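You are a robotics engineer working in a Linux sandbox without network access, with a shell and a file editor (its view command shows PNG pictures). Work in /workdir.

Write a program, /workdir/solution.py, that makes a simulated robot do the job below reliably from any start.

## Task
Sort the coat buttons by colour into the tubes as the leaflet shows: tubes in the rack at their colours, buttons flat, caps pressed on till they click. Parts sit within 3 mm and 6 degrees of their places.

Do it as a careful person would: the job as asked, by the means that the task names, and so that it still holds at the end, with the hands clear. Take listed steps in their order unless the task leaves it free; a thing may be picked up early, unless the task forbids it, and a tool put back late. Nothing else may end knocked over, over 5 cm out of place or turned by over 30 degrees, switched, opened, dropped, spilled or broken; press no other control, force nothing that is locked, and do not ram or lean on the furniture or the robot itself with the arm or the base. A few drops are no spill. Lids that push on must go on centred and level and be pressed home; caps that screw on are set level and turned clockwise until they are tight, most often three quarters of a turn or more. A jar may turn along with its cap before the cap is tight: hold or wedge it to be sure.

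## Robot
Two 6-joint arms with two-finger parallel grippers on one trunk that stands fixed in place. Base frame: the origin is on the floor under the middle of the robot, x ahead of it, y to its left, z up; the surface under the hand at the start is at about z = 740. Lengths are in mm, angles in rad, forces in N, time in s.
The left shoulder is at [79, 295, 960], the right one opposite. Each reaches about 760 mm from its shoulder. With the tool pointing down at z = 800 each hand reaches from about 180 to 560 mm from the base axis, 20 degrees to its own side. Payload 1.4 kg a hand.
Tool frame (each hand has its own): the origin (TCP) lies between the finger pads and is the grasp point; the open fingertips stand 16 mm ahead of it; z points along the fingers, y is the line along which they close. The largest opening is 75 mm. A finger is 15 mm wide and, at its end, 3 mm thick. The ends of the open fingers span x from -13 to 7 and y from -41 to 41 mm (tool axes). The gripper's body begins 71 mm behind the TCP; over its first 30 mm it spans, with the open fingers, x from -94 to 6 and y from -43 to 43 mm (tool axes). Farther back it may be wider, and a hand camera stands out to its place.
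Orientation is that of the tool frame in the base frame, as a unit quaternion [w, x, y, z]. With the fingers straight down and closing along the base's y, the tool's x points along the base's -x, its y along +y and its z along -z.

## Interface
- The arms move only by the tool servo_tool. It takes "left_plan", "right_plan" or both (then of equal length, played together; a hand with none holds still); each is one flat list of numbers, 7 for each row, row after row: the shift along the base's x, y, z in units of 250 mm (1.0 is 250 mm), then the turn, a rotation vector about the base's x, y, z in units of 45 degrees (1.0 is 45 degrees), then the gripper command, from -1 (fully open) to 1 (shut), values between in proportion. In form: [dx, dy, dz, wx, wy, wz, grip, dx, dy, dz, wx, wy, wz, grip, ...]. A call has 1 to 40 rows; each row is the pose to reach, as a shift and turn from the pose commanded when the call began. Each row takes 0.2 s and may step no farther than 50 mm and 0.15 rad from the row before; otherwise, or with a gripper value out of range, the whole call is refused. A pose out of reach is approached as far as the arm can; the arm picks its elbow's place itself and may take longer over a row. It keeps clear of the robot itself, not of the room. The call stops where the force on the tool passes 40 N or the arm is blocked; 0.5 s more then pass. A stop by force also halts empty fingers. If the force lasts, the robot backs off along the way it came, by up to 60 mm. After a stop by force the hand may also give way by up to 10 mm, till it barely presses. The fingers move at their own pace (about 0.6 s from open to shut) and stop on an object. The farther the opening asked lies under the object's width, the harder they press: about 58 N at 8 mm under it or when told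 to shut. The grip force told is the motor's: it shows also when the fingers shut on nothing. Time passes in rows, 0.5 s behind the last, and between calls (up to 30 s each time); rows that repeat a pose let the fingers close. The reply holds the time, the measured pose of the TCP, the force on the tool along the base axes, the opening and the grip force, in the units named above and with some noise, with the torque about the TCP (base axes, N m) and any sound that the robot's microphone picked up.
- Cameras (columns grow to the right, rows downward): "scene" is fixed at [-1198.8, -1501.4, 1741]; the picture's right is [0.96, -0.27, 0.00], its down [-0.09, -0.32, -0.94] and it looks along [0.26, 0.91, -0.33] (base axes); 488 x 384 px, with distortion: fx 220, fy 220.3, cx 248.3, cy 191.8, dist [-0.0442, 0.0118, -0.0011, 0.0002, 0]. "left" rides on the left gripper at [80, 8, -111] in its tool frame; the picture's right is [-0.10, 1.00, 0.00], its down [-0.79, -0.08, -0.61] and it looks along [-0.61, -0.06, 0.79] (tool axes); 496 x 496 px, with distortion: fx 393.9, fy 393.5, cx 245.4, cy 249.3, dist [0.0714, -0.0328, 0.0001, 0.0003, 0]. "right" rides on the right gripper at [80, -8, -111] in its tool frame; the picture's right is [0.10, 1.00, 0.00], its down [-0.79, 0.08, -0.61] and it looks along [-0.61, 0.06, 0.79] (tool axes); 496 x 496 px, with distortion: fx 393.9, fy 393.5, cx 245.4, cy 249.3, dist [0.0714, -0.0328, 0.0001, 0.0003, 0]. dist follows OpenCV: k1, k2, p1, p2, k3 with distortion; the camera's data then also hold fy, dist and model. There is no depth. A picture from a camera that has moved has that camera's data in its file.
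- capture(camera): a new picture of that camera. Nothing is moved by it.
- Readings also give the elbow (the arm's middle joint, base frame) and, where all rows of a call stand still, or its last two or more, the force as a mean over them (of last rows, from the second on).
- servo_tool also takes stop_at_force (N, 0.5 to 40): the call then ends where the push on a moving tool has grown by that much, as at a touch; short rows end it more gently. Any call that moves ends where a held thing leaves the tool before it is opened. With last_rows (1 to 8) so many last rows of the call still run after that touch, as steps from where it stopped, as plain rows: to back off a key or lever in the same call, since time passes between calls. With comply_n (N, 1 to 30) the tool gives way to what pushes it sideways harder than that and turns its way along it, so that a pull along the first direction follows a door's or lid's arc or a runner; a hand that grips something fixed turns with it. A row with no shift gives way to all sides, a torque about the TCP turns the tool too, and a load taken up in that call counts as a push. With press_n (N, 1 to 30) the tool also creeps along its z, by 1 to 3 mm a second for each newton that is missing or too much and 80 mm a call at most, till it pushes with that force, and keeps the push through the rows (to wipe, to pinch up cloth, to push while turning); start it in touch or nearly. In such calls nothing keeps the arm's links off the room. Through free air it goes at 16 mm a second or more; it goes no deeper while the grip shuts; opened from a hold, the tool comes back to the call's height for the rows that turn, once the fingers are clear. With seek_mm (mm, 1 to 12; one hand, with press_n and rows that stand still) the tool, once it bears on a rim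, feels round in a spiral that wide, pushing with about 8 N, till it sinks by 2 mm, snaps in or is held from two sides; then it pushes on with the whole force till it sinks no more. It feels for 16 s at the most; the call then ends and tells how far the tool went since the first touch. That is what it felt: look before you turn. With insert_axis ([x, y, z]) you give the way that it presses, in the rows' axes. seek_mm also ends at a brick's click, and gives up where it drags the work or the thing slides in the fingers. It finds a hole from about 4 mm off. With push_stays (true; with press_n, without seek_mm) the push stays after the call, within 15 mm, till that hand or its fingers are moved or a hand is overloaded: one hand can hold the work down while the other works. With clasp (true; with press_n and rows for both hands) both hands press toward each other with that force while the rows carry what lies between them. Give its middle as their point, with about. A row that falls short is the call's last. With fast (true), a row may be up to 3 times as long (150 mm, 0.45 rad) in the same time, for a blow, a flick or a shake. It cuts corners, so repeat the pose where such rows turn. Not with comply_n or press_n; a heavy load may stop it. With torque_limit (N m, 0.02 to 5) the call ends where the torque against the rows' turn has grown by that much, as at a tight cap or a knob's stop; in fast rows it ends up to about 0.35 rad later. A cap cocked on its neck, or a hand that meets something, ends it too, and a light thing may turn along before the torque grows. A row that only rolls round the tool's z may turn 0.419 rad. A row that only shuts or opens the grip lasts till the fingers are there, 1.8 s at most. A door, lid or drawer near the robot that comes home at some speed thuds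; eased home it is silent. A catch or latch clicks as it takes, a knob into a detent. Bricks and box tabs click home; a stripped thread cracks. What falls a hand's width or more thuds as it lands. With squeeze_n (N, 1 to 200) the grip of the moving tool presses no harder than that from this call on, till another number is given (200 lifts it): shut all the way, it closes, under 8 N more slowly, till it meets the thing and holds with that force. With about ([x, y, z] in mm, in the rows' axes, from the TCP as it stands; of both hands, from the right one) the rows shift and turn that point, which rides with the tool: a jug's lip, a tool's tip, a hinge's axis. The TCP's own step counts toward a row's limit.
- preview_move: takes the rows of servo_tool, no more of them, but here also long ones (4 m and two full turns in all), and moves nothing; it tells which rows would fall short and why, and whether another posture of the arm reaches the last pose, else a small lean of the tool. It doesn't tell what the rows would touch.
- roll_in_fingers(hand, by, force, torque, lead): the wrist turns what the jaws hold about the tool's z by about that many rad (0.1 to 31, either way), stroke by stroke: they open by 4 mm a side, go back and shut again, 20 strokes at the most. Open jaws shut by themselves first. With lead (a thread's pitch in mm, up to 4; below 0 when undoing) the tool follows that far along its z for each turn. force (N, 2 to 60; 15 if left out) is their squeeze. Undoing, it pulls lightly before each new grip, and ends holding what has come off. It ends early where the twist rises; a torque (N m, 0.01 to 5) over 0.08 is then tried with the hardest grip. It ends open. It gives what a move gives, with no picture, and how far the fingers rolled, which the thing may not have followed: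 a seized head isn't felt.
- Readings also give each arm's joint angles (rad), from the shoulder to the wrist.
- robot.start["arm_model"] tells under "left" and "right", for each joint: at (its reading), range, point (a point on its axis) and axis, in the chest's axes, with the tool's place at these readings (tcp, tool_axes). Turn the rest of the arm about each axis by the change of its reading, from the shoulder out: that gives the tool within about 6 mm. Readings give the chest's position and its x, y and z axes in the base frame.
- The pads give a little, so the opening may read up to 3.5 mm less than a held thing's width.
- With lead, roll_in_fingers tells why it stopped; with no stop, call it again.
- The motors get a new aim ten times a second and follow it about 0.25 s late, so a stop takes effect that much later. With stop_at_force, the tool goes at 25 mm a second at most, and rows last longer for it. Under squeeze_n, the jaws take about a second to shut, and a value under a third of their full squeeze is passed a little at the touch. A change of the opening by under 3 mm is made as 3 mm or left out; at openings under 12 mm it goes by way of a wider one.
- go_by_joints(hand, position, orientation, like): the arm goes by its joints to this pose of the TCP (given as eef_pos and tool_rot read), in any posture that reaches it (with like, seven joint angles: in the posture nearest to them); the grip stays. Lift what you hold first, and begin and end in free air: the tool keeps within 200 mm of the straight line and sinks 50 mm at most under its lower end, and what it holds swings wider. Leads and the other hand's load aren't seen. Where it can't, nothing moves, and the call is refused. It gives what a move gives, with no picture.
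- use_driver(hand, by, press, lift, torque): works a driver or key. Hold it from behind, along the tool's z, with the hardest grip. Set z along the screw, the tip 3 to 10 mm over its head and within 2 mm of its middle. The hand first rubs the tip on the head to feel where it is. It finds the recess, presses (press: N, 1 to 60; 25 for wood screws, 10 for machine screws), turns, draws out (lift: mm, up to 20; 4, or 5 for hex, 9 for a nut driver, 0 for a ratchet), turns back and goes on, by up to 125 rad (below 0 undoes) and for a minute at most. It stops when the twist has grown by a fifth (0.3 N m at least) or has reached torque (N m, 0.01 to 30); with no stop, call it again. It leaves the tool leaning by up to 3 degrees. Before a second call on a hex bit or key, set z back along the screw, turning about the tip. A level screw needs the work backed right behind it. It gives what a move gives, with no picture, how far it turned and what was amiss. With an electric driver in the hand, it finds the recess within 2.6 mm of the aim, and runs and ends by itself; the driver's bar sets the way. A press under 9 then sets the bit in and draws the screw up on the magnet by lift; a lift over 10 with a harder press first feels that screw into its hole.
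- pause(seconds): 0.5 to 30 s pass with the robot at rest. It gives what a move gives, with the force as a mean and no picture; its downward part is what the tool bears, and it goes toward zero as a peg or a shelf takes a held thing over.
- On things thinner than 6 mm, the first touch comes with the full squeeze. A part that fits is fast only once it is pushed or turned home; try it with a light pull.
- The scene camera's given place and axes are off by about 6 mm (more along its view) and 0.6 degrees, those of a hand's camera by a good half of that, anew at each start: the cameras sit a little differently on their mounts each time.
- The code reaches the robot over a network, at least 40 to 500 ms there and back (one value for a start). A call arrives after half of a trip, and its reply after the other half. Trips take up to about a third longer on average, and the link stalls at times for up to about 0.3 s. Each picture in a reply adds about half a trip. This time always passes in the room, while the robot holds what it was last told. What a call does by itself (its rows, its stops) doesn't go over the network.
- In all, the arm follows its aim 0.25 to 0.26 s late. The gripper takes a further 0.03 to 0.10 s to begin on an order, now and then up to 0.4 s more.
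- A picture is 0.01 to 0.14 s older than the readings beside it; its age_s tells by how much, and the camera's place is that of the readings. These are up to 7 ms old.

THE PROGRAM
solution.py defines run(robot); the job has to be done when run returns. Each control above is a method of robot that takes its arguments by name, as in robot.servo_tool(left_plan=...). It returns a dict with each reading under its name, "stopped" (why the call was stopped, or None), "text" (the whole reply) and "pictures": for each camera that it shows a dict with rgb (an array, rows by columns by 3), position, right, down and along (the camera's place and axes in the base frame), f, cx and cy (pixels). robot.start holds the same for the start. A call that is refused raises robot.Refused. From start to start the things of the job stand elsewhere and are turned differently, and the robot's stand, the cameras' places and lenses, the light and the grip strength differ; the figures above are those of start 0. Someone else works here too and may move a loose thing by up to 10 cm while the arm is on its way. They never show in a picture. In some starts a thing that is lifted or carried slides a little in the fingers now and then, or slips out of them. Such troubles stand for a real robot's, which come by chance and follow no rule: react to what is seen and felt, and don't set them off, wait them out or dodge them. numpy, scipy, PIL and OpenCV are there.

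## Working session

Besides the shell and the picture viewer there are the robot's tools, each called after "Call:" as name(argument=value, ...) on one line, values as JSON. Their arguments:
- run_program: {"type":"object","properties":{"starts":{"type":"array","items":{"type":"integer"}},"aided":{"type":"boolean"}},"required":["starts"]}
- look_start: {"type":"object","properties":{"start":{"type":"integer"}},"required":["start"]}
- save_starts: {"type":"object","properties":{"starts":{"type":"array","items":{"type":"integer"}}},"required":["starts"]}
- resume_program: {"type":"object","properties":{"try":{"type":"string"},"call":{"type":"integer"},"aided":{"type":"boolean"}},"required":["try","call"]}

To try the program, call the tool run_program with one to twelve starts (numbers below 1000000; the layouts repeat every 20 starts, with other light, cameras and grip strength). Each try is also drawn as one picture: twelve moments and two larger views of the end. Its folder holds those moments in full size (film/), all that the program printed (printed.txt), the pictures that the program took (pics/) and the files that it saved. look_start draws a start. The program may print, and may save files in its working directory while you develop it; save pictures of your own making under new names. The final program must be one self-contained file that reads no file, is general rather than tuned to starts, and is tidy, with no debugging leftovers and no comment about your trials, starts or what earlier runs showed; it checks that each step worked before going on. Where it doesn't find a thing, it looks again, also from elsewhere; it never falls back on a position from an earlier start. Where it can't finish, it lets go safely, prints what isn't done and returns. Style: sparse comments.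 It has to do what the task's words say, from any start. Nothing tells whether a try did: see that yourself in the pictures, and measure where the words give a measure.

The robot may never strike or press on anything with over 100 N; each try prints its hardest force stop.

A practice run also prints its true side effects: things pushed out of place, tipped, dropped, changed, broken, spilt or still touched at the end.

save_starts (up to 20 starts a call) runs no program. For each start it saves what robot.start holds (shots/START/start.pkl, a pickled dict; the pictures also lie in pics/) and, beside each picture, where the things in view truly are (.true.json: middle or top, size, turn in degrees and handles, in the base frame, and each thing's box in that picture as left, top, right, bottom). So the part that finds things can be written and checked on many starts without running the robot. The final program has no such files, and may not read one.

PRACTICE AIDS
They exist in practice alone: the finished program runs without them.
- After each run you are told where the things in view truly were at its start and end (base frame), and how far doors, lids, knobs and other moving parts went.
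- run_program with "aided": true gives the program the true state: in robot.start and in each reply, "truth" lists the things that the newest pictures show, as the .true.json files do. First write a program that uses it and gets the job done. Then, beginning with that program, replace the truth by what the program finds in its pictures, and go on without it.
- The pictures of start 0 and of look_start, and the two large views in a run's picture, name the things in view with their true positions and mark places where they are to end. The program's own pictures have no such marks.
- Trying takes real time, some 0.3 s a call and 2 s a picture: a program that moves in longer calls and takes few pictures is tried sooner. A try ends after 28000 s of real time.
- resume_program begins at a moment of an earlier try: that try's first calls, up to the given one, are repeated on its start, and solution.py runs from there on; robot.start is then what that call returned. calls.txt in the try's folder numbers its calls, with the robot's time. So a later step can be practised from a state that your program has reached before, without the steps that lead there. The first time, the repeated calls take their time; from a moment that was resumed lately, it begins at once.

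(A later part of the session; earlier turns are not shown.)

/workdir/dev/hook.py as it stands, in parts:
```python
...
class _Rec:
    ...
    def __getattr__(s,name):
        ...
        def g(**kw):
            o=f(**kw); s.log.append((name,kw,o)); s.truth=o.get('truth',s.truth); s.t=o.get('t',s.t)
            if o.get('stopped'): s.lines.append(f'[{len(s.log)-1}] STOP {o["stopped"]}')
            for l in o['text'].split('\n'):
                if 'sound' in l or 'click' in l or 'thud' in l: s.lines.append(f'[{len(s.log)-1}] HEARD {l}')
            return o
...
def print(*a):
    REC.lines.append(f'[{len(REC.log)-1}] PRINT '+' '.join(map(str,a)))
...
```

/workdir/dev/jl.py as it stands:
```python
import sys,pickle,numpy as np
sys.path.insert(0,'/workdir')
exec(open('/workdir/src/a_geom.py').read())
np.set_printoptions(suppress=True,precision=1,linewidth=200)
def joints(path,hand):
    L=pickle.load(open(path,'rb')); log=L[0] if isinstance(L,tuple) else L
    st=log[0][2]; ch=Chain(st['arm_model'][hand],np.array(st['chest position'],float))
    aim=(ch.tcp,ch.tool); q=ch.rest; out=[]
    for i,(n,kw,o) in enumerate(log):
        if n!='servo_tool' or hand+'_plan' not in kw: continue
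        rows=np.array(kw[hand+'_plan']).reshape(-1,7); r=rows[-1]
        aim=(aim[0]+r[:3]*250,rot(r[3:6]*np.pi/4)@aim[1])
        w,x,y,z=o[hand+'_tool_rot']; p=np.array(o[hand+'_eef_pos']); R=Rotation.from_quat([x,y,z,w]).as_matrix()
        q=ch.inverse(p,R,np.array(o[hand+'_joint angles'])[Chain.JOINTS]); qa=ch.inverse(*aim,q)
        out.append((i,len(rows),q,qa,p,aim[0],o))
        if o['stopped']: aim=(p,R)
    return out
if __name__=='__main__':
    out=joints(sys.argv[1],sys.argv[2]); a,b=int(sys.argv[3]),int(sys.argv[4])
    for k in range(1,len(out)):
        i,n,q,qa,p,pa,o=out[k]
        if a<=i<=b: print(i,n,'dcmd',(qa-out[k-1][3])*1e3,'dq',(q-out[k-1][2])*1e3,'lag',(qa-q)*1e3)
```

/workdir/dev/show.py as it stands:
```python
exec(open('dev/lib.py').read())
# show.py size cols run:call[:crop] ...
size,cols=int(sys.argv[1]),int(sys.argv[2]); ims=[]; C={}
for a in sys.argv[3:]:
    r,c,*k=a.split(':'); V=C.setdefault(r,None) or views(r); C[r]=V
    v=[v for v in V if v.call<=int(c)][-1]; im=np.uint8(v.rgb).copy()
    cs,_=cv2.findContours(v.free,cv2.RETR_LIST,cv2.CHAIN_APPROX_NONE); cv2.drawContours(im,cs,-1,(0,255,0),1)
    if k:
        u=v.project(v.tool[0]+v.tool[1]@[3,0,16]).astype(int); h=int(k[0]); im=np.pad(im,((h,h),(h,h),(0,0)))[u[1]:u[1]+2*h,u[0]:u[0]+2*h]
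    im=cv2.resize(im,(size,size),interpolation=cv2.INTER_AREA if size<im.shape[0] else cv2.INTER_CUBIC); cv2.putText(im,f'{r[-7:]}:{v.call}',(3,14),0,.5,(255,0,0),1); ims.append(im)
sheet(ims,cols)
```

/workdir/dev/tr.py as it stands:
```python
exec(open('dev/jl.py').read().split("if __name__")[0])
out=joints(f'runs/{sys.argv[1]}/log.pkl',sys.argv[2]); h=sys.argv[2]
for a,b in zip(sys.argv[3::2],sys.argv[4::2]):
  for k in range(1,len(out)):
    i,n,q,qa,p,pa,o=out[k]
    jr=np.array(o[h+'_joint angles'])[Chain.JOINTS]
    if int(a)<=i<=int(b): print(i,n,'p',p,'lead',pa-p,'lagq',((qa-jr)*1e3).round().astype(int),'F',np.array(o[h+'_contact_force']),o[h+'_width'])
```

```bash
cd /workdir && for s in 8 0 7; do echo == $s; grep -E "STOP|OUT|HEARD|PRINT|preview" runs/014_start$s/dbg.txt | cut -c1-220 | uniq -f1 | head -24; done; grep -n -B22 -A8 "STOP" runs/014_start8/dbg.txt | cut -c1-170
```

```text
== 8
[135] PRINT TROUBLE the cream tube is not where it was
[704]     preview right hand would fall short: row 2 (row 2: the arm would meet the other arm; short by 26.0 mm and 0.0 rad; another posture of the arm reaches the last
[705]     preview right hand would fall short: row 2 (row 2: the arm would meet the other arm; short by 28.0 mm and 0.0 rad; another posture of the arm reaches the last
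[706]     preview right hand would fall short: row 1, 2, 3 (row 1: the arm would meet the other arm; short by 92.0 mm and 0.105 rad; no clear posture reaches the last p
[713] PRINT TROUBLE the blue cap is not where it was
[776] STOP stopped in row 2 (right hand): the arm was blocked (hand on something outside); the commanded pose is now the measured one
[776] OUT []
[821]     preview left hand would fall short: row 1, 2, 3 (row 1: the arm would meet the other arm; short by 155.0 mm and 0.314 rad; no clear posture reaches the last p
[822]     preview left hand would fall short: row 1, 2, 3 (row 1: the arm would meet the other arm; short by 149.0 mm and 0.297 rad; no clear posture reaches the last p
[823]     preview left hand would fall short: row 1, 2, 3 (row 1: the arm would meet the other arm; short by 143.0 mm and 0.157 rad; no clear posture reaches the last p
[824]     preview left hand would fall short: row 1, 2, 3 (row 1: the arm would meet the other arm; short by 152.0 mm and 0.436 rad; no clear posture reaches the last p
[825]     preview left hand would fall short: row 1, 2, 3 (row 1: the arm would meet the other arm; short by 138.0 mm and 0.052 rad; no clear posture reaches the last p
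[826]     preview left hand would fall short: row 1, 2, 3 (row 1: the arm would meet the other arm; short by 153.0 mm and 0.559 rad; no clear posture reaches the last p
[853] STOP stopped in row 2 (right hand): the force on the tool passed its limit at 220 N (the readings are from after the stop); the commanded pose is now the measured one
[853] OUT []
[899]     preview left hand would fall short: row 1, 2, 3 (row 1: the arm would meet the other arm; short by 170.0 mm and 0.436 rad; no clear posture reaches the last p
[900]     preview left hand would fall short: row 1, 2, 3 (row 1: the arm would meet the other arm; short by 163.0 mm and 0.262 rad; no clear posture reaches the last p
[901]     preview left hand would fall short: row 1, 2, 3 (row 1: the arm would meet the other arm; short by 176.0 mm and 0.593 rad; no clear posture reaches the last p
[902]     preview left hand would fall short: row 1, 2, 3 (row 1: the arm would meet the other arm; short by 163.0 mm and 0.122 rad; no clear posture reaches the last p
[903]     preview left hand would fall short: row 1, 2, 3 (row 1: the arm would meet the other arm; short by 182.0 mm and 0.768 rad; no clear posture reaches the last p
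[904]     preview left hand would fall short: row 1, 2, 3 (row 1: the arm would meet the other arm; short by 160.0 mm and 0.035 rad; no clear posture reaches the last p
[905]     preview left hand would fall short: row 1, 2, 3 (row 1: the arm would meet the other arm; short by 187.0 mm and 0.96 rad; no clear posture reaches the last po
[906]     preview left hand would fall short: row 1, 2, 3 (row 1: the arm would meet the other arm; short by 152.0 mm and 0.157 rad; no clear posture reaches the last p
[907]     preview left hand would fall short: row 1, 2, 3 (row 1: the arm would meet the other arm; short by 193.0 mm and 1.152 rad; no clear posture reaches the last p
== 0
[607] PRINT TROUBLE the pink button is not where it was
[676] PRINT TROUBLE the cream button is not where it was
[748] PRINT TROUBLE the blue cap is not where it was
[784] PRINT TROUBLE the yellow cap is not where it was
[790] PRINT TROUBLE the cream cap is not where it was
[836]     preview left hand would fall short: row 1, 2, 3 (row 1: the arm would meet the other arm; short by 133.0 mm and 0.192 rad; no clear posture reaches the last p
[837]     preview left hand would fall short: row 1, 2, 3 (row 1: the arm would meet the other arm; short by 131.0 mm and 0.122 rad; no clear posture reaches the last p
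[838]     preview left hand would fall short: row 1, 2, 3 (row 1: the arm would meet the other arm; short by 135.0 mm and 0.279 rad; no clear posture reaches the last p
[839]     preview left hand would fall short: row 1, 2, 3 (row 1: the arm would meet the other arm; short by 128.0 mm and 0.175 rad; no clear posture reaches the last p
[840]     preview left hand would fall short: row 1, 2, 3 (row 1: the arm would meet the other arm; short by 128.0 mm and 0.122 rad; no clear posture reaches the last p
[841]     preview left hand would fall short: row 1, 2, 3 (row 1: the arm would meet the other arm; short by 131.0 mm and 0.279 rad; no clear posture reaches the last p
[842]     preview left hand would fall short: row 1, 2, 3 (row 1: the arm would meet the other arm; short by 131.0 mm and 0.122 rad; no clear posture reaches the last p
[843]     preview left hand would fall short: row 1, 2, 3 (row 1: the arm would meet the other arm; short by 130.0 mm and 0.367 rad; no clear posture reaches the last p
[844]     preview left hand would fall short: row 1, 2, 3 (row 1: the arm would meet the other arm; short by 123.0 mm and 0.192 rad; no clear posture reaches the last p
[845]     preview left hand would fall short: row 1, 2, 3 (row 1: the arm would meet the other arm; short by 125.0 mm and 0.14 rad; no clear posture reaches the last po
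[846]     preview left hand would fall short: row 1, 2, 3 (row 1: the arm would meet the other arm; short by 128.0 mm and 0.279 rad; no clear posture reaches the last p
[847]     preview left hand would fall short: row 1, 2, 3 (row 1: the arm would meet the other arm; short by 129.0 mm and 0.122 rad; no clear posture reaches the last p
[848]     preview left hand would fall short: row 1, 2, 3 (row 1: the arm would meet the other arm; short by 125.0 mm and 0.349 rad; no clear posture reaches the last p
[849]     preview left hand would fall short: row 1, 2, 3 (row 1: the arm would meet the other arm; short by 117.0 mm and 0.192 rad; no clear posture reaches the last p
[850]     preview left hand would fall short: row 1, 2, 3 (row 1: the arm would meet the other arm; short by 122.0 mm and 0.122 rad; no clear posture reaches the last p
[851]     preview left hand would fall short: row 1, 2, 3 (row 1: the arm would meet the other arm; short by 126.0 mm and 0.297 rad; no clear posture reaches the last p
[852]     preview left hand would fall short: row 1, 2, 3 (row 1: the arm would meet the other arm; short by 126.0 mm and 0.14 rad; no clear posture reaches the last po
[853]     preview left hand would fall short: row 1, 2, 3 (row 1: the arm would meet the other arm; short by 122.0 mm and 0.367 rad; no clear posture reaches the last p
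[854]     preview left hand would fall short: row 1, 2, 3 (row 1: the arm would meet the other arm; short by 131.0 mm and 0.192 rad; no clear posture reaches the last p
== 7
[152]     preview left hand would fall short: row 1, 2, 3 (row 1: the arm would meet the other arm; short by 379.0 mm and 0.785 rad; no clear posture reaches the last p
[153]     preview left hand would fall short: row 1, 2, 3 (row 1: the arm would meet the other arm; short by 387.0 mm and 0.576 rad; no clear posture reaches the last p
[154]     preview left hand would fall short: row 1, 2, 3 (row 1: the arm would meet the other arm; short by 381.0 mm and 0.995 rad; no clear posture reaches the last p
[155]     preview left hand would fall short: row 1, 2, 3 (row 1: the arm would meet the other arm; short by 377.0 mm and 0.803 rad; no clear posture reaches the last p
[156]     preview left hand would fall short: row 1, 2, 3 (row 1: the arm would meet the other arm; short by 386.0 mm and 0.593 rad; no clear posture reaches the last p
[157]     preview left hand would fall short: row 1, 2, 3 (row 1: the arm would meet the other arm; short by 377.0 mm and 1.012 rad; no clear posture reaches the last p
[158]     preview left hand would fall short: row 1, 2, 3 (row 1: the arm would meet the other arm; short by 387.0 mm and 0.401 rad; no clear posture reaches the last p
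[159]     preview left hand would fall short: row 1, 2, 3 (row 1: the arm would meet the other arm; short by 379.0 mm and 1.222 rad; no clear posture reaches the last p
[160]     preview left hand would fall short: row 1, 2, 3 (row 1: the arm would meet the other arm; short by 373.0 mm and 0.803 rad; no clear posture reaches the last p
[161]     preview left hand would fall short: row 1, 2, 3 (row 1: the arm would meet the other arm; short by 384.0 mm and 0.611 rad; no clear posture reaches the last p
[162]     preview left hand would fall short: row 1, 2, 3 (row 1: the arm would meet the other arm; short by 389.0 mm and 1.03 rad; no clear posture reaches the last po
[163]     preview left hand would fall short: row 1, 2, 3 (row 1: the arm would meet the other arm; short by 387.0 mm and 0.419 rad; no clear posture reaches the last p
[164]     preview left hand would fall short: row 1, 2, 3 (row 1: the arm would meet the other arm; short by 388.0 mm and 1.257 rad; no clear posture reaches the last p
[222] PRINT TROUBLE the blue button is not where it was
[465] PRINT TROUBLE what seemed a yellow button is a cream button
[841]     preview left hand would fall short: row 1, 2, 3 (row 1: the arm would meet the other arm; short by 194.0 mm and 0.454 rad; no clear posture reaches the last p
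[842]     preview left hand would fall short: row 1, 2, 3 (row 1: the arm would meet the other arm; short by 195.0 mm and 0.279 rad; no clear posture reaches the last p
[843]     preview left hand would fall short: row 1, 2, 3 (row 1: the arm would meet the other arm; short by 187.0 mm and 0.611 rad; no clear posture reaches the last p
[844]     preview left hand would fall short: row 1, 2, 3 (row 1: the arm would meet the other arm; short by 193.0 mm and 0.105 rad; no clear posture reaches the last p
[845]     preview left hand would fall short: row 1, 2, 3 (row 1: the arm would meet the other arm; short by 183.0 mm and 0.768 rad; no clear posture reaches the last p
[846]     preview left hand would fall short: row 1, 2, 3 (row 1: the arm would meet the other arm; short by 188.0 mm and 0.087 rad; no clear posture reaches the last p
[847]     preview left hand would fall short: row 1, 2, 3 (row 1: the arm would meet the other arm; short by 186.0 mm and 0.942 rad; no clear posture reaches the last p
[848]     preview left hand would fall short: row 1, 2, 3 (row 1: the arm would meet the other arm; short by 176.0 mm and 0.244 rad; no clear posture reaches the last p
[849]     preview left hand would fall short: row 1, 2, 3 (row 1: the arm would meet the other arm; short by 191.0 mm and 1.169 rad; no clear posture reaches the last p
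318-[738]   held [-0.1  0.1  0.8] tilt [ 0.1  0.5 -0.0] share 0.78 seen 0.80 w 42.5
319-[738]   tube [-0.1  0.6  0.0] tilt [-0.2 -0.0] share 0.97 seen 0.53
320-[738]   aim off [-2.1 -0.3 25.8]
321-[741]   held [-0.2  0.0  0.3] tilt [ 0.1  0.2 -0.0] share 0.80 seen 0.81 w 42.5
322-[741]   tube [-0.1  0.5  0.0] tilt [-0.2 -0.0] share 0.93 seen 0.33
323-[741]   aim off [1.8 0.7 8.4]
324-[743]     down [-0.6  0.4 -1.2]
325-[744]     down [ 0.2  0.4 -1.4]
326-[745]     down [ 0.7  0.2 -5.0]
327-[746]     down [-0.3  0.3 -9.8]
328-[747]   set [ -0.3   0.1 -10.0]
329-[751]   TRUTH tube 441 -15 771 t0; button 440 -14 771 t0; button 441 -14 759 t0; button 441 -16 765 t0; cap 440 -14 789 t0
330-[752] press blue right pitch 9 swing 0.0
331-[767]   touch [-0.0 -0.7 -0.2]
332-[768]     6 [ 0.0 -1.1 -0.2] lead [ -5.5  -0.3 -19.1] F [ 3.5 -0.3  6.3]
333-[769]     10 [-0.4 -1.2 -1.2] lead [ -9.2  -0.3 -30.7] F [ 1.1 -0.4  8.6]
334-[770]     14 [-0.6 -1.5 -2.1] lead [-13.5  -0.1 -42.4] F [-1.4  0.0 13.5]
335-[771]     18 [-0.4 -1.6 -2.4] lead [-18.5  -0.1 -54.4] F [ 0.2  0.1 15.5]
336-[772]     22 [-0.5 -1.8 -3.0] lead [-23.6   0.4 -66.1] F [-3.5  0.2 20.6]
337-[773]     26 [-1.0 -1.6 -3.3] lead [-28.7   0.8 -78.0] F [-5.6 -0.1 25.1]
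338-[774]     30 [-2.7 -1.8 -5.1] lead [-32.9   0.9 -88.3] F [-0.6 -0.0 29.2]
339-[775]     34 [ -4.4  -2.2 -10.0] lead [-37.5   0.7 -95.5] F [-1.9  0.1 31.1]
340:[776] STOP stopped in row 2 (right hand): the arm was blocked (hand on something outside); the commanded pose is now the measured one
341-[776] OUT []
342-[776]     38 [-5.9 -1.1 -1.0] lead [0.0 0.0 0.0] F [3.2 0.6 4.1]
343-[779]   TRUTH tube 442 -14 771 t0; button 441 -13 771 t0; button 442 -14 759 t0; button 442 -15 765 t0; cap 442 -14 788 t0
344-[781] pick yellow cap right pitch 14 swing 0.0 0.0
345-[785]   see yellow cap [-1.1  4.2  2.4] z 745.2
346-[787]   see yellow cap [ 0.3 -0.5 -1.0] z 744.2
347-[798]   grip miss [ 0.1  0.3 -0.6] width 42.1 F 19.3
348-[802]   held [0.1 0.0 0.5] tilt [ 0.1  0.6 -0.0] share 0.66 seen 0.79 w 42.1
--
353-[805]   aim off [ 1.7 -0.6  0.9]
354-[810]     down [ 2.9 -0.5  0.1]
355-[811]     down [ 2.7 -0.4 -0.2]
356-[812]     down [ 3.4 -0.6 -2.1]
357-[813]     down [ 4.3 -0.3 -4.4]
358-[816]   set [ 6.5  0.1 -7.1]
359-[820]   TRUTH tube 376 -2 771 t0; button 377 -1 759 t0; button 375 -3 771 t0; button 376 -3 765 t0
360-[821]     preview left hand would fall short: row 1, 2, 3 (row 1: the arm would meet the other arm; short by 155.0 mm and 0.314 rad; no clear posture reaches the last
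361-[822]     preview left hand would fall short: row 1, 2, 3 (row 1: the arm would meet the other arm; short by 149.0 mm and 0.297 rad; no clear posture reaches the last
362-[823]     preview left hand would fall short: row 1, 2, 3 (row 1: the arm would meet the other arm; short by 143.0 mm and 0.157 rad; no clear posture reaches the last
363-[824]     preview left hand would fall short: row 1, 2, 3 (row 1: the arm would meet the other arm; short by 152.0 mm and 0.436 rad; no clear posture reaches the last
364-[825]     preview left hand would fall short: row 1, 2, 3 (row 1: the arm would meet the other arm; short by 138.0 mm and 0.052 rad; no clear posture reaches the last
365-[826]     preview left hand would fall short: row 1, 2, 3 (row 1: the arm would meet the other arm; short by 153.0 mm and 0.559 rad; no clear posture reaches the last
366-[827] press yellow right pitch 2 swing 0.0
367-[845]   touch [-0.3 -0.5  7.3]
368-[846]     6 [-0.5  0.6  8.0] lead [  0.0   0.4 -17.6] F [ 0.8  0.2 11.1]
369-[847]     10 [-0.5  0.4  7.6] lead [ -0.4   0.0 -28.3] F [ 3.8 -0.7 14.7]
370-[848]     14 [-0.3 -0.0  7.4] lead [ -1.3  -0.3 -39.2] F [ 0.3  0.7 17.4]
371-[849]     18 [-0.4 -0.5  6.9] lead [ -2.4  -1.1 -49.9] F [-6.1 -1.0 18.9]
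372-[850]     22 [ 0.2 -0.2  6.6] lead [ -4.3  -0.8 -60.7] F [ 0.4 -1.2 25.4]
373-[851]     26 [ 3.9 -0.8  5.4] lead [ -9.7  -0.0 -70.4] F [-1.1 -0.1 26.0]
374-[852]     30 [10.0 -1.7  1.4] lead [-17.6   1.4 -76.8] F [-3.2  0.5 27.5]
375:[853] STOP stopped in row 2 (right hand): the force on the tool passed its limit at 220 N (the readings are from after the stop); the commanded pose is now the measur
376-[853] OUT []
377-[853]     34 [ 28.6  -1.0 -30.7] lead [0.0 0.0 0.0] F [ 0.9 -0.0 -0.2]
378-[856]   TRUTH tube 372 -11 771 t0; button 371 -12 759 t0; button 371 -11 771 t0; button 371 -11 765 t0
379-[858] pick pink cap right pitch 0 swing 0.0 0.0
380-[862]   see pink cap [1.2 2.4 0.2] z 744.8
381-[864]   see pink cap [ 0.4  0.3 -0.8] z 744.0
382-[867]   grip miss [-1.3  1.2 -0.0] width 42.1 F 17.1
383-[871]   rack n 30 share 0.19 dt [-2.8  0.4  0.2] dr [-0.0  0.1  0.0]
```

```bash
cd /workdir && python3 - <<'E'
import pickle,glob,collections
C=collections.Counter(); ex={}
for f in glob.glob('runs/01[24]*/log.pkl'):
    log,notes=pickle.load(open(f,'rb'))
    for i,(n,kw,o) in enumerate(log):
        for k in o: C[k]+=1; ex.setdefault(k,(f,i,str(o[k])[:100]))
for k,c in C.items():
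    if c<1500: print(k,c,ex[k])
E
for s in 0 7 8; do echo == $s; sed -n '/pick .* cap/,$p' runs/014_start$s/dbg.txt | grep -E "^\S+ press|touch|set |TRUTH|STOP|^\S+ +(10|18|26|30|34|38) " | sed -E 's/button [0-9 -]+t[0-9]+;? ?//g' | cut -c1-110 | head -34; done
```

```text
arm_model 5 ('runs/012_start7/log.pkl', 0, "{'left': {'at': [0.18029, 0.09948, 0.0, 1.5605, 1.46311, 1.5797, 0.17715], 'range': [[-2.58309, 3.01")
right joints allow a turn about the tool's z of 1131 ('runs/012_start7/log.pkl', 2, '[2.269, -2.094]')
taken 799 ('runs/012_start7/log.pkl', 4, '')
left_mean force 140 ('runs/012_start7/log.pkl', 58, '[0.42, -0.1, -0.69]')
right_mean force 140 ('runs/012_start7/log.pkl', 58, '[0.56, 0.53, 0.88]')
every row is in reach 167 ('runs/014_start8/log.pkl', 40, '')
right hand would fall short 3 ('runs/014_start8/log.pkl', 704, 'row 2 (row 2: the arm would meet the other arm; short by 26.0 mm and 0.0 rad; another posture of the')
heard 7 ('runs/014_start8/log.pkl', 770, 'snap')
stops so far 383 ('runs/014_start8/log.pkl', 776, '1')
stopped in row 2 (right hand) 3 ('runs/014_start8/log.pkl', 776, 'the arm was blocked (hand on something outside); the commanded pose is now the measured one')
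left hand would fall short 134 ('runs/014_start8/log.pkl', 821, 'row 1, 2, 3 (row 1: the arm would meet the other arm; short by 155.0 mm and 0.314 rad; no clear post')
stopped in row 3 (right hand) 1 ('runs/014_start0/log.pkl', 887, 'the arm was blocked (hand on something outside); the commanded pose is now the measured one')
left hand out of reach, approached as far as the arm can 29 ('runs/012_start8/log.pkl', 242, "row 1 (row 1: the arm would meet the robot's body; short by 7.0 mm and 0.017 rad)")
stopped in row 5 (left hand) 1 ('runs/012_start8/log.pkl', 481, 'the force on the tool passed its limit at 49 N (the readings are from after the stop); the commanded')
== 0
[831]   set [  1.2  -0.3 -10.0]
[835]   TRUTH tube 527 58 771 t0; cap 527 58 789 t0
[870] press yellow right pitch 28 swing 0.0
[881]   touch [ 0.2 -0.3  0.8]
[883]     10 [-2.6  0.4 -1.5] lead [-41.5   0.4 -54.4] F [ 4.0 -0.2  9.1]
[885]     18 [-6.4  0.7 -5.7] lead [-77.2  -1.2 -88.5] F [-3.7  0.6 15.5]
[887] STOP stopped in row 3 (right hand): the arm was blocked (hand on something outside); the commanded pose 
[887]     26 [-1.4 -0.1 -0.2] lead [0.0 0.0 0.0] F [-2.7 -0.7  3.1]
[890]   TRUTH tube 527 58 771 t0; cap 527 58 788 t0
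== 7
[780]   set [ 0.3 -0.5 -9.4]
[784]   TRUTH tube 289 -8 771 t0; cap 288 -8 789 t0
[785] press blue right pitch 0 swing 0.0
[795]   touch [ 0.2  0.7 -2.9]
[797]     10 [-0.0  0.7 -3.7] lead [ -4.2  -0.4 -20.3] F [-0.9  0.9  8.8]
[799]     18 [-0.4  0.5 -5.1] lead [ -8.4  -0.1 -35.6] F [-2.5 -0.6 17.0]
[801]     26 [ 0.0  0.6 -6.8] lead [-14.1   0.0 -50.3] F [ 0.5  0.4 24.5]
[802]     30 [-1.4  0.5 -8.0] lead [-15.6   0.5 -57.2] F [ 2.2  1.6 26.7]
[803]     34 [-2.1  0.5 -8.8] lead [-18.1  -0.8 -64.4] F [ 1.0  0.3 30.8]
[804]     38 [ -3.8   1.0 -12.9] lead [-19.8  -1.4 -68.2] F [ 1.9 -0.7 33.6]
[807]   TRUTH tube 288 -7 771 t0; cap 288 -7 788 t0
[836]   set [-0.1 -0.1 -9.8]
[840]   TRUTH tube 332 42 771 t0; cap 332 42 789 t0
[850] press yellow right pitch 0 swing 0.0
[867]   touch [ 0.5  0.3 -4.4]
[869]     10 [ 0.2  0.7 -5.5] lead [ -6.0  -0.2 -27.1] F [ 3.0  0.2 11.4]
[871]     18 [ 0.1  1.0 -8.2] lead [-12.4  -0.4 -46.8] F [-4.5  1.3 14.4]
[873]     26 [-0.1  0.6 -9.2] lead [-19.9  -1.1 -67.7] F [-3.4  0.5 23.9]
[874]     30 [ -0.5   0.5 -10.3] lead [-23.9  -0.7 -77.4] F [-0.2 -0.1 27.8]
[875]     34 [ -2.2   0.8 -12.8] lead [-26.8  -0.6 -85.7] F [ 0.3  0.1 28.9]
[876]     38 [ -3.6   0.8 -16.5] lead [-30.3  -0.8 -92.6] F [ 2.0  1.0 33.7]
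[879]   TRUTH tube 332 42 771 t0; cap 332 42 788 t0
[943]   set [ 0.2 -0.3 -9.5]
[947]   TRUTH tube 375 92 771 t0; cap 375 92 789 t0
[1002] press pink right pitch 11 swing 0.0
[1015]   touch [ 0.1  0.3 -2.9]
[1017]     10 [-1.6  0.3 -5.0] lead [-20.2   1.0 -34.2] F [-2.4  1.5  7.8]
[1019]     18 [-2.0 -0.2 -7.7] lead [-39.5   1.3 -58.6] F [ 3.3 -0.3 16.4]
[1021]     26 [-3.2  0.1 -9.5] lead [-59.6   1.1 -82.2] F [-3.1 -0.8 22.6]
[1022]     30 [ -4.6  -0.1 -12.0] lead [-69.3   1.7 -91.6] F [ 0.6 -0.0 26.5]
[1023]     34 [ -6.3  -0.1 -17.0] lead [-79.2   1.1 -98.1] F [ 4.5 -0.5 29.6]
[1024] STOP stopped in row 2 (right hand): the arm was blocked (hand on something outside); the commanded pose
[1024]     38 [-0.9 -0.4 -4.5] lead [0.0 0.0 0.0] F [-2.8 -0.3  4.4]
[1027]   TRUTH tube 375 92 771 t0; cap 375 92 788 t0
== 8
[747]   set [ -0.3   0.1 -10.0]
[751]   TRUTH tube 441 -15 771 t0; cap 440 -14 789 t0
[752] press blue right pitch 9 swing 0.0
[767]   touch [-0.0 -0.7 -0.2]
[769]     10 [-0.4 -1.2 -1.2] lead [ -9.2  -0.3 -30.7] F [ 1.1 -0.4  8.6]
[771]     18 [-0.4 -1.6 -2.4] lead [-18.5  -0.1 -54.4] F [ 0.2  0.1 15.5]
[773]     26 [-1.0 -1.6 -3.3] lead [-28.7   0.8 -78.0] F [-5.6 -0.1 25.1]
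[774]     30 [-2.7 -1.8 -5.1] lead [-32.9   0.9 -88.3] F [-0.6 -0.0 29.2]
[775]     34 [ -4.4  -2.2 -10.0] lead [-37.5   0.7 -95.5] F [-1.9  0.1 31.1]
[776] STOP stopped in row 2 (right hand): the arm was blocked (hand on something outside); the commanded pose 
[776]     38 [-5.9 -1.1 -1.0] lead [0.0 0.0 0.0] F [3.2 0.6 4.1]
[779]   TRUTH tube 442 -14 771 t0; cap 442 -14 788 t0
[816]   set [ 6.5  0.1 -7.1]
[820]   TRUTH tube 376 -2 771 t0; 
[827] press yellow right pitch 2 swing 0.0
[845]   touch [-0.3 -0.5  7.3]
[847]     10 [-0.5  0.4  7.6] lead [ -0.4   0.0 -28.3] F [ 3.8 -0.7 14.7]
[849]     18 [-0.4 -0.5  6.9] lead [ -2.4  -1.1 -49.9] F [-6.1 -1.0 18.9]
[851]     26 [ 3.9 -0.8  5.4] lead [ -9.7  -0.0 -70.4] F [-1.1 -0.1 26.0]
[852]     30 [10.0 -1.7  1.4] lead [-17.6   1.4 -76.8] F [-3.2  0.5 27.5]
[853] STOP stopped in row 2 (right hand): the force on the tool passed its limit at 220 N (the readings are fr
[853]     34 [ 28.6  -1.0 -30.7] lead [0.0 0.0 0.0] F [ 0.9 -0.0 -0.2]
[856]   TRUTH tube 372 -11 771 t0; 
[894]   set [-0.3 -1.0 -9.1]
[898]   TRUTH tube 307 2 771 t0; 
[908] press pink right pitch 0 swing 0.0
[917]   touch [-0.7  0.1 -0.4]
[919]     10 [ 0.0 -0.2 -1.0] lead [  2.2   0.0 -23.4] F [ 1.2  0.2 11.1]
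[921]     18 [ 0.3 -0.2 -2.8] lead [  3.3  -1.2 -40.5] F [-3.6  1.0 18.9]
[923]     26 [ 0.8 -0.2 -3.3] lead [  3.3  -1.5 -59.0] F [-2.1  0.2 24.8]
[924]     30 [ 1.0 -0.2 -3.6] lead [  3.1  -1.3 -68.1] F [-2.8  0.0 28.2]
[925]     34 [-0.6 -0.1 -5.8] lead [  4.4  -1.7 -75.4] F [-1.5 -0.4 33.7]
[926]     38 [-2.0 -0.3 -8.5] lead [  5.3  -1.6 -82.2] F [-2.4  0.6 35.0]
[929]   TRUTH tube 308 3 771 t0; 
```

```bash
cd /workdir && sed -i "s/if 'sound' in l or 'click' in l or 'thud' in l:/if l.startswith('heard'):/" dev/hook.py && python3 - <<'E'
import pickle,glob,collections
for f in sorted(glob.glob('runs/014*/log.pkl')):
    log,notes=pickle.load(open(f,'rb'))
    for i,(n,kw,o) in enumerate(log):
        if 'heard' in o: print(f,i,o['heard'],o['right_contact_force'],o['left_contact_force'])
E
for s in 0 7 8; do echo == $s; grep -E "TRUTH" runs/014_start$s/dbg.txt | grep -v cap | awk 'NR>4 && NR%2==0' | sed -E 's/TRUTH//; s/button //g' | cut -c1-120 | head -11; done; sed -n '/pick blue button/,/pick yellow button/p' runs/014_start0/dbg.txt | head -44 | cut -c1-120
```

```text
runs/014_start0/log.pkl 886 snap [1.6, 1.5, 20.8] [1.2, 0.8, 0.3]
runs/014_start7/log.pkl 801 snap [0.0, 0.6, 24.5] [0.7, -0.8, -0.8]
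runs/014_start7/log.pkl 871 snap [-3.7, -2.9, 14.4] [0.5, -0.6, -0.1]
runs/014_start7/log.pkl 1019 snap [2.2, 2.5, 16.4] [0.1, -0.1, 0.6]
runs/014_start8/log.pkl 770 snap [-1.1, -0.8, 13.5] [0.8, -0.4, -0.8]
runs/014_start8/log.pkl 921 snap [-3.1, -2.1, 18.9] [-0.8, 0.2, 0.0]
runs/014_start8/log.pkl 990 snap [1.8, 1.4, 13.0] [0.0, -0.6, -0.1]
== 0
[244]    tube 522 124 771 t0; 523 123 759 t0
[306]    tube 522 124 771 t0; 523 124 759 t0; 523 125 765 t0
[351]    tube 522 124 771 t0; 521 124 771 t0; 523 124 759 t0; 523 125 765 t0
[402]    tube 526 57 771 t0; 527 56 759 t0
[454]    tube 526 57 771 t0; 526 56 765 t0; 526 56 759 t0
[495]    tube 526 57 771 t0; 526 58 771 t0; 526 58 765 t0; 526 56 759 t0
[542]    tube 530 -8 771 t0; 529 -8 759 t0
[593]    tube 530 -8 771 t0; 530 -8 759 t0; 531 -9 765 t0
[668]    tube 531 -8 771 t0; 530 -8 759 t0; 531 -9 765 t0; 532 -8 771 t0
== 7
[270]    tube 288 -7 771 t0; 289 -8 759 t0
[311]    tube 288 -7 771 t0; 288 -8 759 t0; 288 -6 765 t0
[375]    tube 288 -7 771 t0; 288 -8 759 t0; 288 -6 771 t0; 288 -7 765 t0
[419]    tube 332 43 771 t0; 332 44 759 t0
[459]    tube 332 43 771 t0; 331 43 765 t0; 332 43 759 t0
[512]    tube 332 43 771 t0; 332 42 765 t0; 333 43 771 t0; 333 42 759 t0
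[566]    tube 376 93 771 t0; 375 93 759 t0
[604]    tube 376 93 771 t0; 375 93 759 t0; 375 94 765 t0
[642]    tube 375 92 771 t0; 376 92 771 t0; 374 92 759 t0; 374 92 765 t0
[691]    tube 419 142 771 t0; 419 143 759 t0
[739]    tube 419 142 771 t0; 419 143 759 t0; 419 141 765 t0
== 8
[238]    tube 441 -14 771 t0; 442 -13 759 t0
[279]    tube 441 -14 771 t0; 442 -13 759 t0; 441 -15 765 t0
[337]    tube 441 -14 771 t0; 441 -13 771 t0; 442 -13 759 t0; 442 -15 765 t0
[378]    tube 376 -3 771 t0; 377 -2 759 t0
[430]    tube 376 -3 771 t0; 377 -2 759 t0; 375 -3 765 t0
[487]    tube 376 -3 771 t0; 376 -2 759 t0; 376 -3 771 t0; 375 -3 765 t0
[530]    tube 312 9 771 t0; 312 9 759 t0
[572]    tube 311 9 771 t0; 312 9 759 t0; 311 9 765 t0
[612]    tube 311 8 771 t0; 311 8 771 t0; 312 8 759 t0; 310 8 765 t0
[659]    tube 246 20 771 t0; 247 20 759 t0
[702]    tube 246 20 771 t0; 246 21 765 t0; 247 19 759 t0
[190] pick blue button left pitch 9 swing 0.0 0.0
[193]   see blue button [ 1.5 -1.3 -4.4] z 739.6
[195]   see blue button [ 1.4 -0.3 -1.1] z 738.6
[199]   floor 742.1
[200]   see blue button [-2.4 -0.4  3.5] z 742.0
[212]   grip miss [-0.5  0.3  0.5] width 26.9 F 28.6
[216]   rack n 195 share 0.99 dt [ 0.7  2.5 -1.4] dr [-0.0  0.0 -0.6]
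[216]   held [0.2 0.1 0.4] tilt [ 0.0  0.4 -0.0] share 0.59 seen 0.77 w 26.9
[216]   tube [-0.2  0.6  0.0] tilt [-0.2 -0.1] share 0.97 seen 0.70
[216]   aim off [-3.5 -5.1 24.3]
[219]   held [-0.6  0.0  0.4] tilt [ 0.0  1.9 -0.0] share 0.76 seen 0.74 w 26.9
[219]   tube [-0.3  0.5 -0.1] tilt [-0.2 -0.2] share 0.99 seen 0.53
[219]   aim off [-0.9 -0.3  3.8]
[234]     down [0.0 0.3 2.4] lead [-1.1 -0.1 -6.6]
[235]     down [-0.3  0.0  0.2] lead [-0.9 -0.2 -7.3]
[236]     down [ 1.1 -0.2 -3.1] lead [-1.9  0.4 -5.6]
[237]     down [ 1.2 -0.6 -2.2] lead [-3.6  1.0 -3.0]
[238]     down [ 1.0 -0.7 -2.5] lead [-4.8  1.9 -4.6]
[239]     down [-0.1 -0.5 -2.4] lead [-4.3  2.1 -6.7]
[240]   held [ 0.1 -0.0  0.0] tilt [ 0.1  0.0 -0.0] share 0.64 seen 0.77 w 26.9
[240]   tube [-0.3  0.3  0.0] tilt [-0.1  0.0] share 0.95 seen 0.37
[240]   aim off [-0.3  0.1 -2.6]
[240]   TRUTH tube 522 124 771 t0; button 521 124 791 t1
[244]   TRUTH tube 522 124 771 t0; button 523 123 759 t0
[246] pick blue button left pitch 9 swing 0.0 0.0
[250]   see blue button [-3.8 -2.1 -4.0] z 740.0
[252]   see blue button [ 0.6 -0.6  0.3] z 740.3
[256]   floor 744.4
[257]   see blue button [-2.9  0.3  4.1] z 744.4
[263]   grip miss [ 0.1 -0.7  0.3] width 26.5 F 27.3
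[267]   held [-0.9  0.4  0.2] tilt [ 0.1  1.2 -0.0] share 0.56 seen 0.73 w 26.5
[267]   tube [-0.5  0.5  0.0] tilt [-0.1 -0.1] share 0.94 seen 0.73
[267]   aim off [-0.8  1.8 24.7]
[280]   held [-0.2 -0.1  0.3] tilt [ 0.1  1.0 -0.0] share 0.68 seen 0.72 w 26.5
[280]   tube [-0.6  0.5 -0.1] tilt [-0.2  0.0] share 0.95 seen 0.58
[280]   aim off [ 0.3 -0.3  4.5]
[296]     down [ 0.3 -0.1  0.3] lead [-0.5 -2.0 -0.6]
[297]     down [-0.6 -0.3 -0.8] lead [-0.6 -2.2 -1.0]
[298]     down [-0.7  0.0 -1.1] lead [ 0.1 -1.8 -2.1]
[299]     down [ 0.0 -0.2 -1.5] lead [-0.4 -1.4 -4.1]
[300]     down [ 0.6 -0.5 -1.7] lead [-1.4 -2.1 -5.9]
[301]     down [ 0.7 -0.3 -2.4] lead [-1.3  0.1 -8.0]
[302]   held [ 0.5 -0.4 -0.1] tilt [-0.0 -0.6  0.0] share 0.84 seen 0.76 w 26.5
[302]   tube [-0.4  0.4 -0.1] tilt [-0.1  0.0] share 0.93 seen 0.34
```

```bash
cd /workdir && python3 dev/tr.py 014_start8 right 798 816 | cut -c1-140; python3 dev/tr.py 014_start0 left 212 239 | cut -c1-140
```

```text
798 6 p [ 547.9 -235.3  762.8] lead [ 2.8  1.1 18.4] lagq [  1 -35  -8  25  -3   0] F [0.9 0.5 0.2] 42.1
799 4 p [ 546.8 -236.3  832.3] lead [ 1.8  1.  20.3] lagq [  1 -19 -44  47  -2  -1] F [ 1.7  1.1 -1. ] 42.1
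800 9 p [368.7 -22.5 830. ] lead [ 9.3  5.  22.6] lagq [ -7 -22 -60  47   0  -1] F [-0.4 -1.3 -1.4] 42.1
801 2 p [376.7 -18.3 823.5] lead [ 2.8  0.4 16.4] lagq [ -4 -30 -18  31   1  -3] F [ 5.3  4.4 -0.8] 42.1
803 2 p [378.3 -16.8 820.4] lead [ 3.3 -0.7 12.9] lagq [ -6 -30  -4  13   3  -2] F [1.6 1.5 0.1] 42.1
804 3 p [379.8 -18.2 808.4] lead [-1.  -3.1  2.9] lagq [-4 -3 -6 24 -2 -2] F [0.6 1.4 2.3] 42.1
806 1 p [379.8 -18.4 808.5] lead [-2.6 -3.4  5.4] lagq [-4 -9 -9 34 -5  1] F [0.2 0.7 0.6] 42.1
807 1 p [379.  -18.6 808.5] lead [-3.3 -2.9  7.2] lagq [ -2  -9 -15  44  -7   0] F [0.3 0.5 1.3] 42.1
808 1 p [377.6 -19.7 808.4] lead [-2.7 -1.3  9.2] lagq [ -1 -12 -20  47  -8   3] F [-4.6 -2.9 -0.5] 42.1
809 1 p [378.1 -18.1 811.5] lead [-2.5 -1.5  8.1] lagq [ -3 -10 -14  39 -12   2] F [ 0.2 -0.1  0. ] 42.1
810 2 p [380.3 -15.9 807.9] lead [-0.3  1.5  1.6] lagq [ -1   1  -9  10 -12   2] F [-4.2 -2.5  2.9] 42.1
811 2 p [380.3 -16.2 807.7] lead [-5.7 -1.9 -4.6] lagq [  0  11   0  17 -14   3] F [-0.1 -0.2  3.3] 42.1
812 1 p [380.4 -15.2 805.8] lead [-8.8 -4.9 -9.1] lagq [ -2  19   7  18 -13   4] F [0.4 0.3 4.4] 42.1
813 1 p [380.6 -14.1 803.4] lead [-11.6  -7.1 -13. ] lagq [  0  28   7  26 -13   4] F [0.6 0.8 6.8] 42.1
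814 1 p [381.1 -13.4 802.3] lead [-12.1  -7.8 -15.3] lagq [  0  32  11  21 -13   4] F [-0.7  0.5  7.1] 42.1
815 1 p [382.  -13.1 800.9] lead [-13.   -8.1 -17.4] lagq [  0  35  16  15 -13   2] F [-3.  -3.   9.3] 42.1
816 1 p [382.4 -12.7 800.7] lead [-13.4  -8.5 -20.7] lagq [  0  40  20   7 -13   4] F [-2.  -3.1  9.9] 42.1
212 6 p [505.  301.8 763.5] lead [-0.5  0.2  1.2] lagq [ 1 -3  0  4  2 -2] F [ 0.   0.  -0.3] 26.9
213 5 p [500.8 301.4 846.4] lead [ 4.3 -1.   9.8] lagq [  3 -14 -16   7   0   1] F [ 0.1 -0.2 -1.5] 26.9
214 7 p [519.  117.  861.9] lead [ 1.   3.  -5.6] lagq [ -4  21 -15   7   3 -10] F [-5.1  2.   0.3] 26.9
215 2 p [517.  119.4 834.8] lead [ 0.7  3.4 -8.7] lagq [-4 22 -9  0  5 -8] F [ 5.1 -2.7  2.3] 26.9
217 2 p [520.  124.  822.2] lead [-0.3  3.5 -9.7] lagq [ -4  16   7 -12   7  -9] F [-1.3  0.7  0.9] 26.9
218 1 p [521.8 124.1 814.6] lead [-0.   3.9 -6.9] lagq [ -5  14   1  -6   8 -10] F [ 3.9 -0.8  0.2] 26.9
220 1 p [522.1 124.3 813.5] lead [-0.6  4.  -9.2] lagq [ -4  14  10 -13  10  -6] F [ 4.1 -3.3  1.3] 26.9
221 1 p [520.9 124.6 810.1] lead [ 0.9  3.  -6.8] lagq [ -4  12   4 -13   8  -1] F [-3.7  0.6 -0.1] 26.9
222 2 p [523.2 124.  810.3] lead [3.  1.8 1.3] lagq [-4  0 -5 -3  8  3] F [-4.4  1.9  0.1] 26.9
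223 1 p [523.2 123.7 810.8] lead [1.1 2.6 4.3] lagq [-3 -5 -7 11  9  7] F [ 1.7 -1.5  0.9] 26.9
224 1 p [521.5 124.7 810.9] lead [1.8 1.6 5.8] lagq [-2 -8 -8  9 10 10] F [ 0.3  0.1 -0.5] 26.9
225 1 p [521.  124.9 810.9] lead [3.  0.6 7. ] lagq [ -2  -9 -11   7  10   7] F [-2.7  0.6 -1.8] 26.9
226 1 p [523.3 122.6 814.2] lead [2.7 1.3 5. ] lagq [ -2 -10  -1  -2   7   5] F [ 6.8 -2.4 -0.2] 26.9
227 2 p [520.3 124.6 810.9] lead [ 1.2 -0.4  0.1] lagq [ 1  3 -7  3  5  2] F [-6.   2.3  0.4] 26.9
228 1 p [521.3 123.7 811.5] lead [ 3.4 -0.7  1.7] lagq [  1   2 -12  -3   6   0] F [ 3.  -1.2 -0.8] 26.9
229 1 p [523.9 122.6 813.5] lead [ 1.5 -0.3  0.6] lagq [ 2  2 -5 -2  7 -4] F [ 3.7 -1.8  0.4] 26.9
230 1 p [523.5 122.3 813. ] lead [-2.3  1.5 -1.9] lagq [ 2  5 -1  9  5 -5] F [-1.5 -0.3  0.3] 26.9
231 1 p [521.2 122.6 813.1] lead [-2.   1.6 -3.1] lagq [ 1  5  1  3  5 -3] F [-0.4 -0.7  0.6] 26.9
232 1 p [521.  122.1 812.9] lead [-0.8  0.9 -4. ] lagq [ 0  7  1 -3  5 -1] F [-2.3  1.5 -0.1] 26.9
233 1 p [521.4 121.7 813. ] lead [-0.9  0.2 -4.7] lagq [ 1  7  5 -6  4  0] F [-4.9  1.4 -0.4] 26.9
234 1 p [521.4 121.7 813. ] lead [-1.1 -0.1 -6.6] lagq [  2  10   7 -10   3   1] F [-2.4  1.2  0.1] 26.9
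235 1 p [521.  121.5 810.8] lead [-0.9 -0.2 -7.3] lagq [  2  12  10 -14   3   2] F [-1.5  0.   1.1] 26.9
236 1 p [522.2 120.8 807.5] lead [-1.9  0.4 -5.6] lagq [ 0  8  7 -7  2  2] F [-3.3  1.7  2.4] 26.9
237 1 p [522.4 121.1 808.5] lead [-3.6  1.  -3. ] lagq [-1  4  3  7  3  5] F [ 6.2 -2.2  2.2] 26.9
238 1 p [522.4 121.5 808.2] lead [-4.8  1.9 -4.6] lagq [0 6 7 8 3 5] F [ 2.9 -0.5  2.6] 26.9
239 1 p [521.6 122.4 808.2] lead [-4.3  2.1 -6.7] lagq [ 1 12  3  8  5  2] F [ 3.8 -0.8  0.8] 26.9
```

```bash
cd /workdir && for s in 0 7 8; do grep -A3 -B1 "held" runs/014_start$s/dbg.txt | grep -B1 TRUTH | grep "aim off" | sed -E 's/.*off //' | tr '\n' ' '; echo; grep "grip miss" runs/014_start$s/dbg.txt | grep "width 2" | sed -E 's/.*miss (.*) width.*/\1/' | tr '\n' ' '; echo; grep "^\S* pick" runs/014_start$s/dbg.txt | awk '{printf "%s%s%s:%s ", substr($3,1,1), substr($4,1,1), substr($5,1,1), $7}'; echo; done; python3 dev/show.py 250 5 014_start0:244:100 014_start0:306:100 014_start0:351:100 014_start0:402:100 014_start0:668:100 014_start7:270:100 014_start7:459:100 014_start7:566:100 014_start7:691:100 014_start7:739:100 014_start0:607 014_start0:676 014_start0:748 014_start0:784 014_start7:222 014_start7:465 014_start8:135 014_start8:713 014_start8:820 014_start8:871
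```

```text
[-0.3  0.1 -2.6] [ 0.5  0.1 -2.2] [ 0.3  0.0 -2.4] [ 0.5  1.9 -2.6] [ 0.9 -0.2 -1.2] [ 1.3  0.5 -2.6] [ 0.5  0.3 -1.4] [ 3.4  0.2 -1.2] [ 2.6  0.0 -1.1] 
[-0.5  0.3  0.5] [ 0.1 -0.7  0.3] [-0.7 -0.2  0.2] [ 0.1 -0.5  0.7] [-1.3 -0.1  0.0] [1.0 0.5 0.7] [-0.1  0.1  0.5] [-0.9  0.0 -0.2] [-1.9  0.6 -0.6] 
btr:34 ytr:28 ptr:21 ctr:14 bbl:9 bbl:9 bbl:9 ybl:14 ybl:14 ybl:14 pbl:23 pbl:23 pbl:23 pbl:23 cbl:32 cbl:32 cbl:32 cbl:32 cbl:32 cbl:32 bcr:37 bcr:37 bcr:37 ycr:28 ccr:28 ycr:28 pcr:21 pcr:21 pcr:21 ccr:14 ccr:14 ccr:14 
[ 0.7 -0.4 -2.6] [ 0.2  0.1 -3.2] [ 0.7  0.3 -3.2] [ 0.4 -0.7 -2.3] [ 0.9 -0.3 -2.2] [ 1.8  0.9 -2.2] [-0.3  0.0 -2.1] [-0.2  0.2 -3.0] [ 1.2  0.4 -2.4] [-0.6  0.4 -2.6] [ 0.1  0.5 -2.5] 
[-0.7 -0.4 -0.0] [0.3 0.4 0.2] [-0.8 -0.0 -0.2] [-1.0 -0.1 -0.2] [-4.4  0.7 -0.5] [ 0.2 -0.4 -0.4] [-0.2  0.1 -0.3] [-0.1 -0.5  0.3] [-0.9 -0.3 -0.0] [ 0.5  0.2 -0.1] [-0.8  0.2  0.1] 
btr:0 ytr:0 ptr:9 ctr:23 bbl:0 bbl:0 bbl:0 bbl:0 ybl:0 ybl:0 cbl:0 cbl:0 cbl:0 pbl:0 pbl:0 pbl:0 cbl:0 cbl:0 bcr:0 ycr:0 pcr:9 pcr:9 pcr:9 ccr:23 ccr:23 ccr:23 
[-0.1  0.7 -2.3] [-0.9 -0.1 -0.9] [-0.7  0.4 -2.1] [-1.2  1.0 -3.2] [-1.4 -0.1 -3.2] [-0.7  0.3 -3.7] [-0.6  0.6 -4.0] [-0.6  0.2 -3.1] [-0.9  0.6 -2.8] [-0.1  0.7 -3.6] [-0.7 -0.1 -3.0] 
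[ 1.8 -0.1  0.9] [-1.3 -0.4 -0.6] [ 0.6 -0.6  0.5] [ 0.8  0.2 -0.1] [-0.9 -0.1  0.3] [-0.8 -0.2  0.3] [ 0.2 -0.4  1.2] [1.2 0.1 0.2] [-1.0 -0.1 -0.3] [-0.7 -0.3 -0.2] [ 0.2 -0.0 -0.4] 
btr:9 ytr:2 ptr:14 ctr:0 ctr:2 bbl:11 bbl:11 bbl:11 ybl:0 ybl:0 ybl:0 pbl:0 pbl:0 pbl:0 cbl:0 cbl:0 bcr:11 bcr:9 ycr:14 pcr:0 ccr:0 
```

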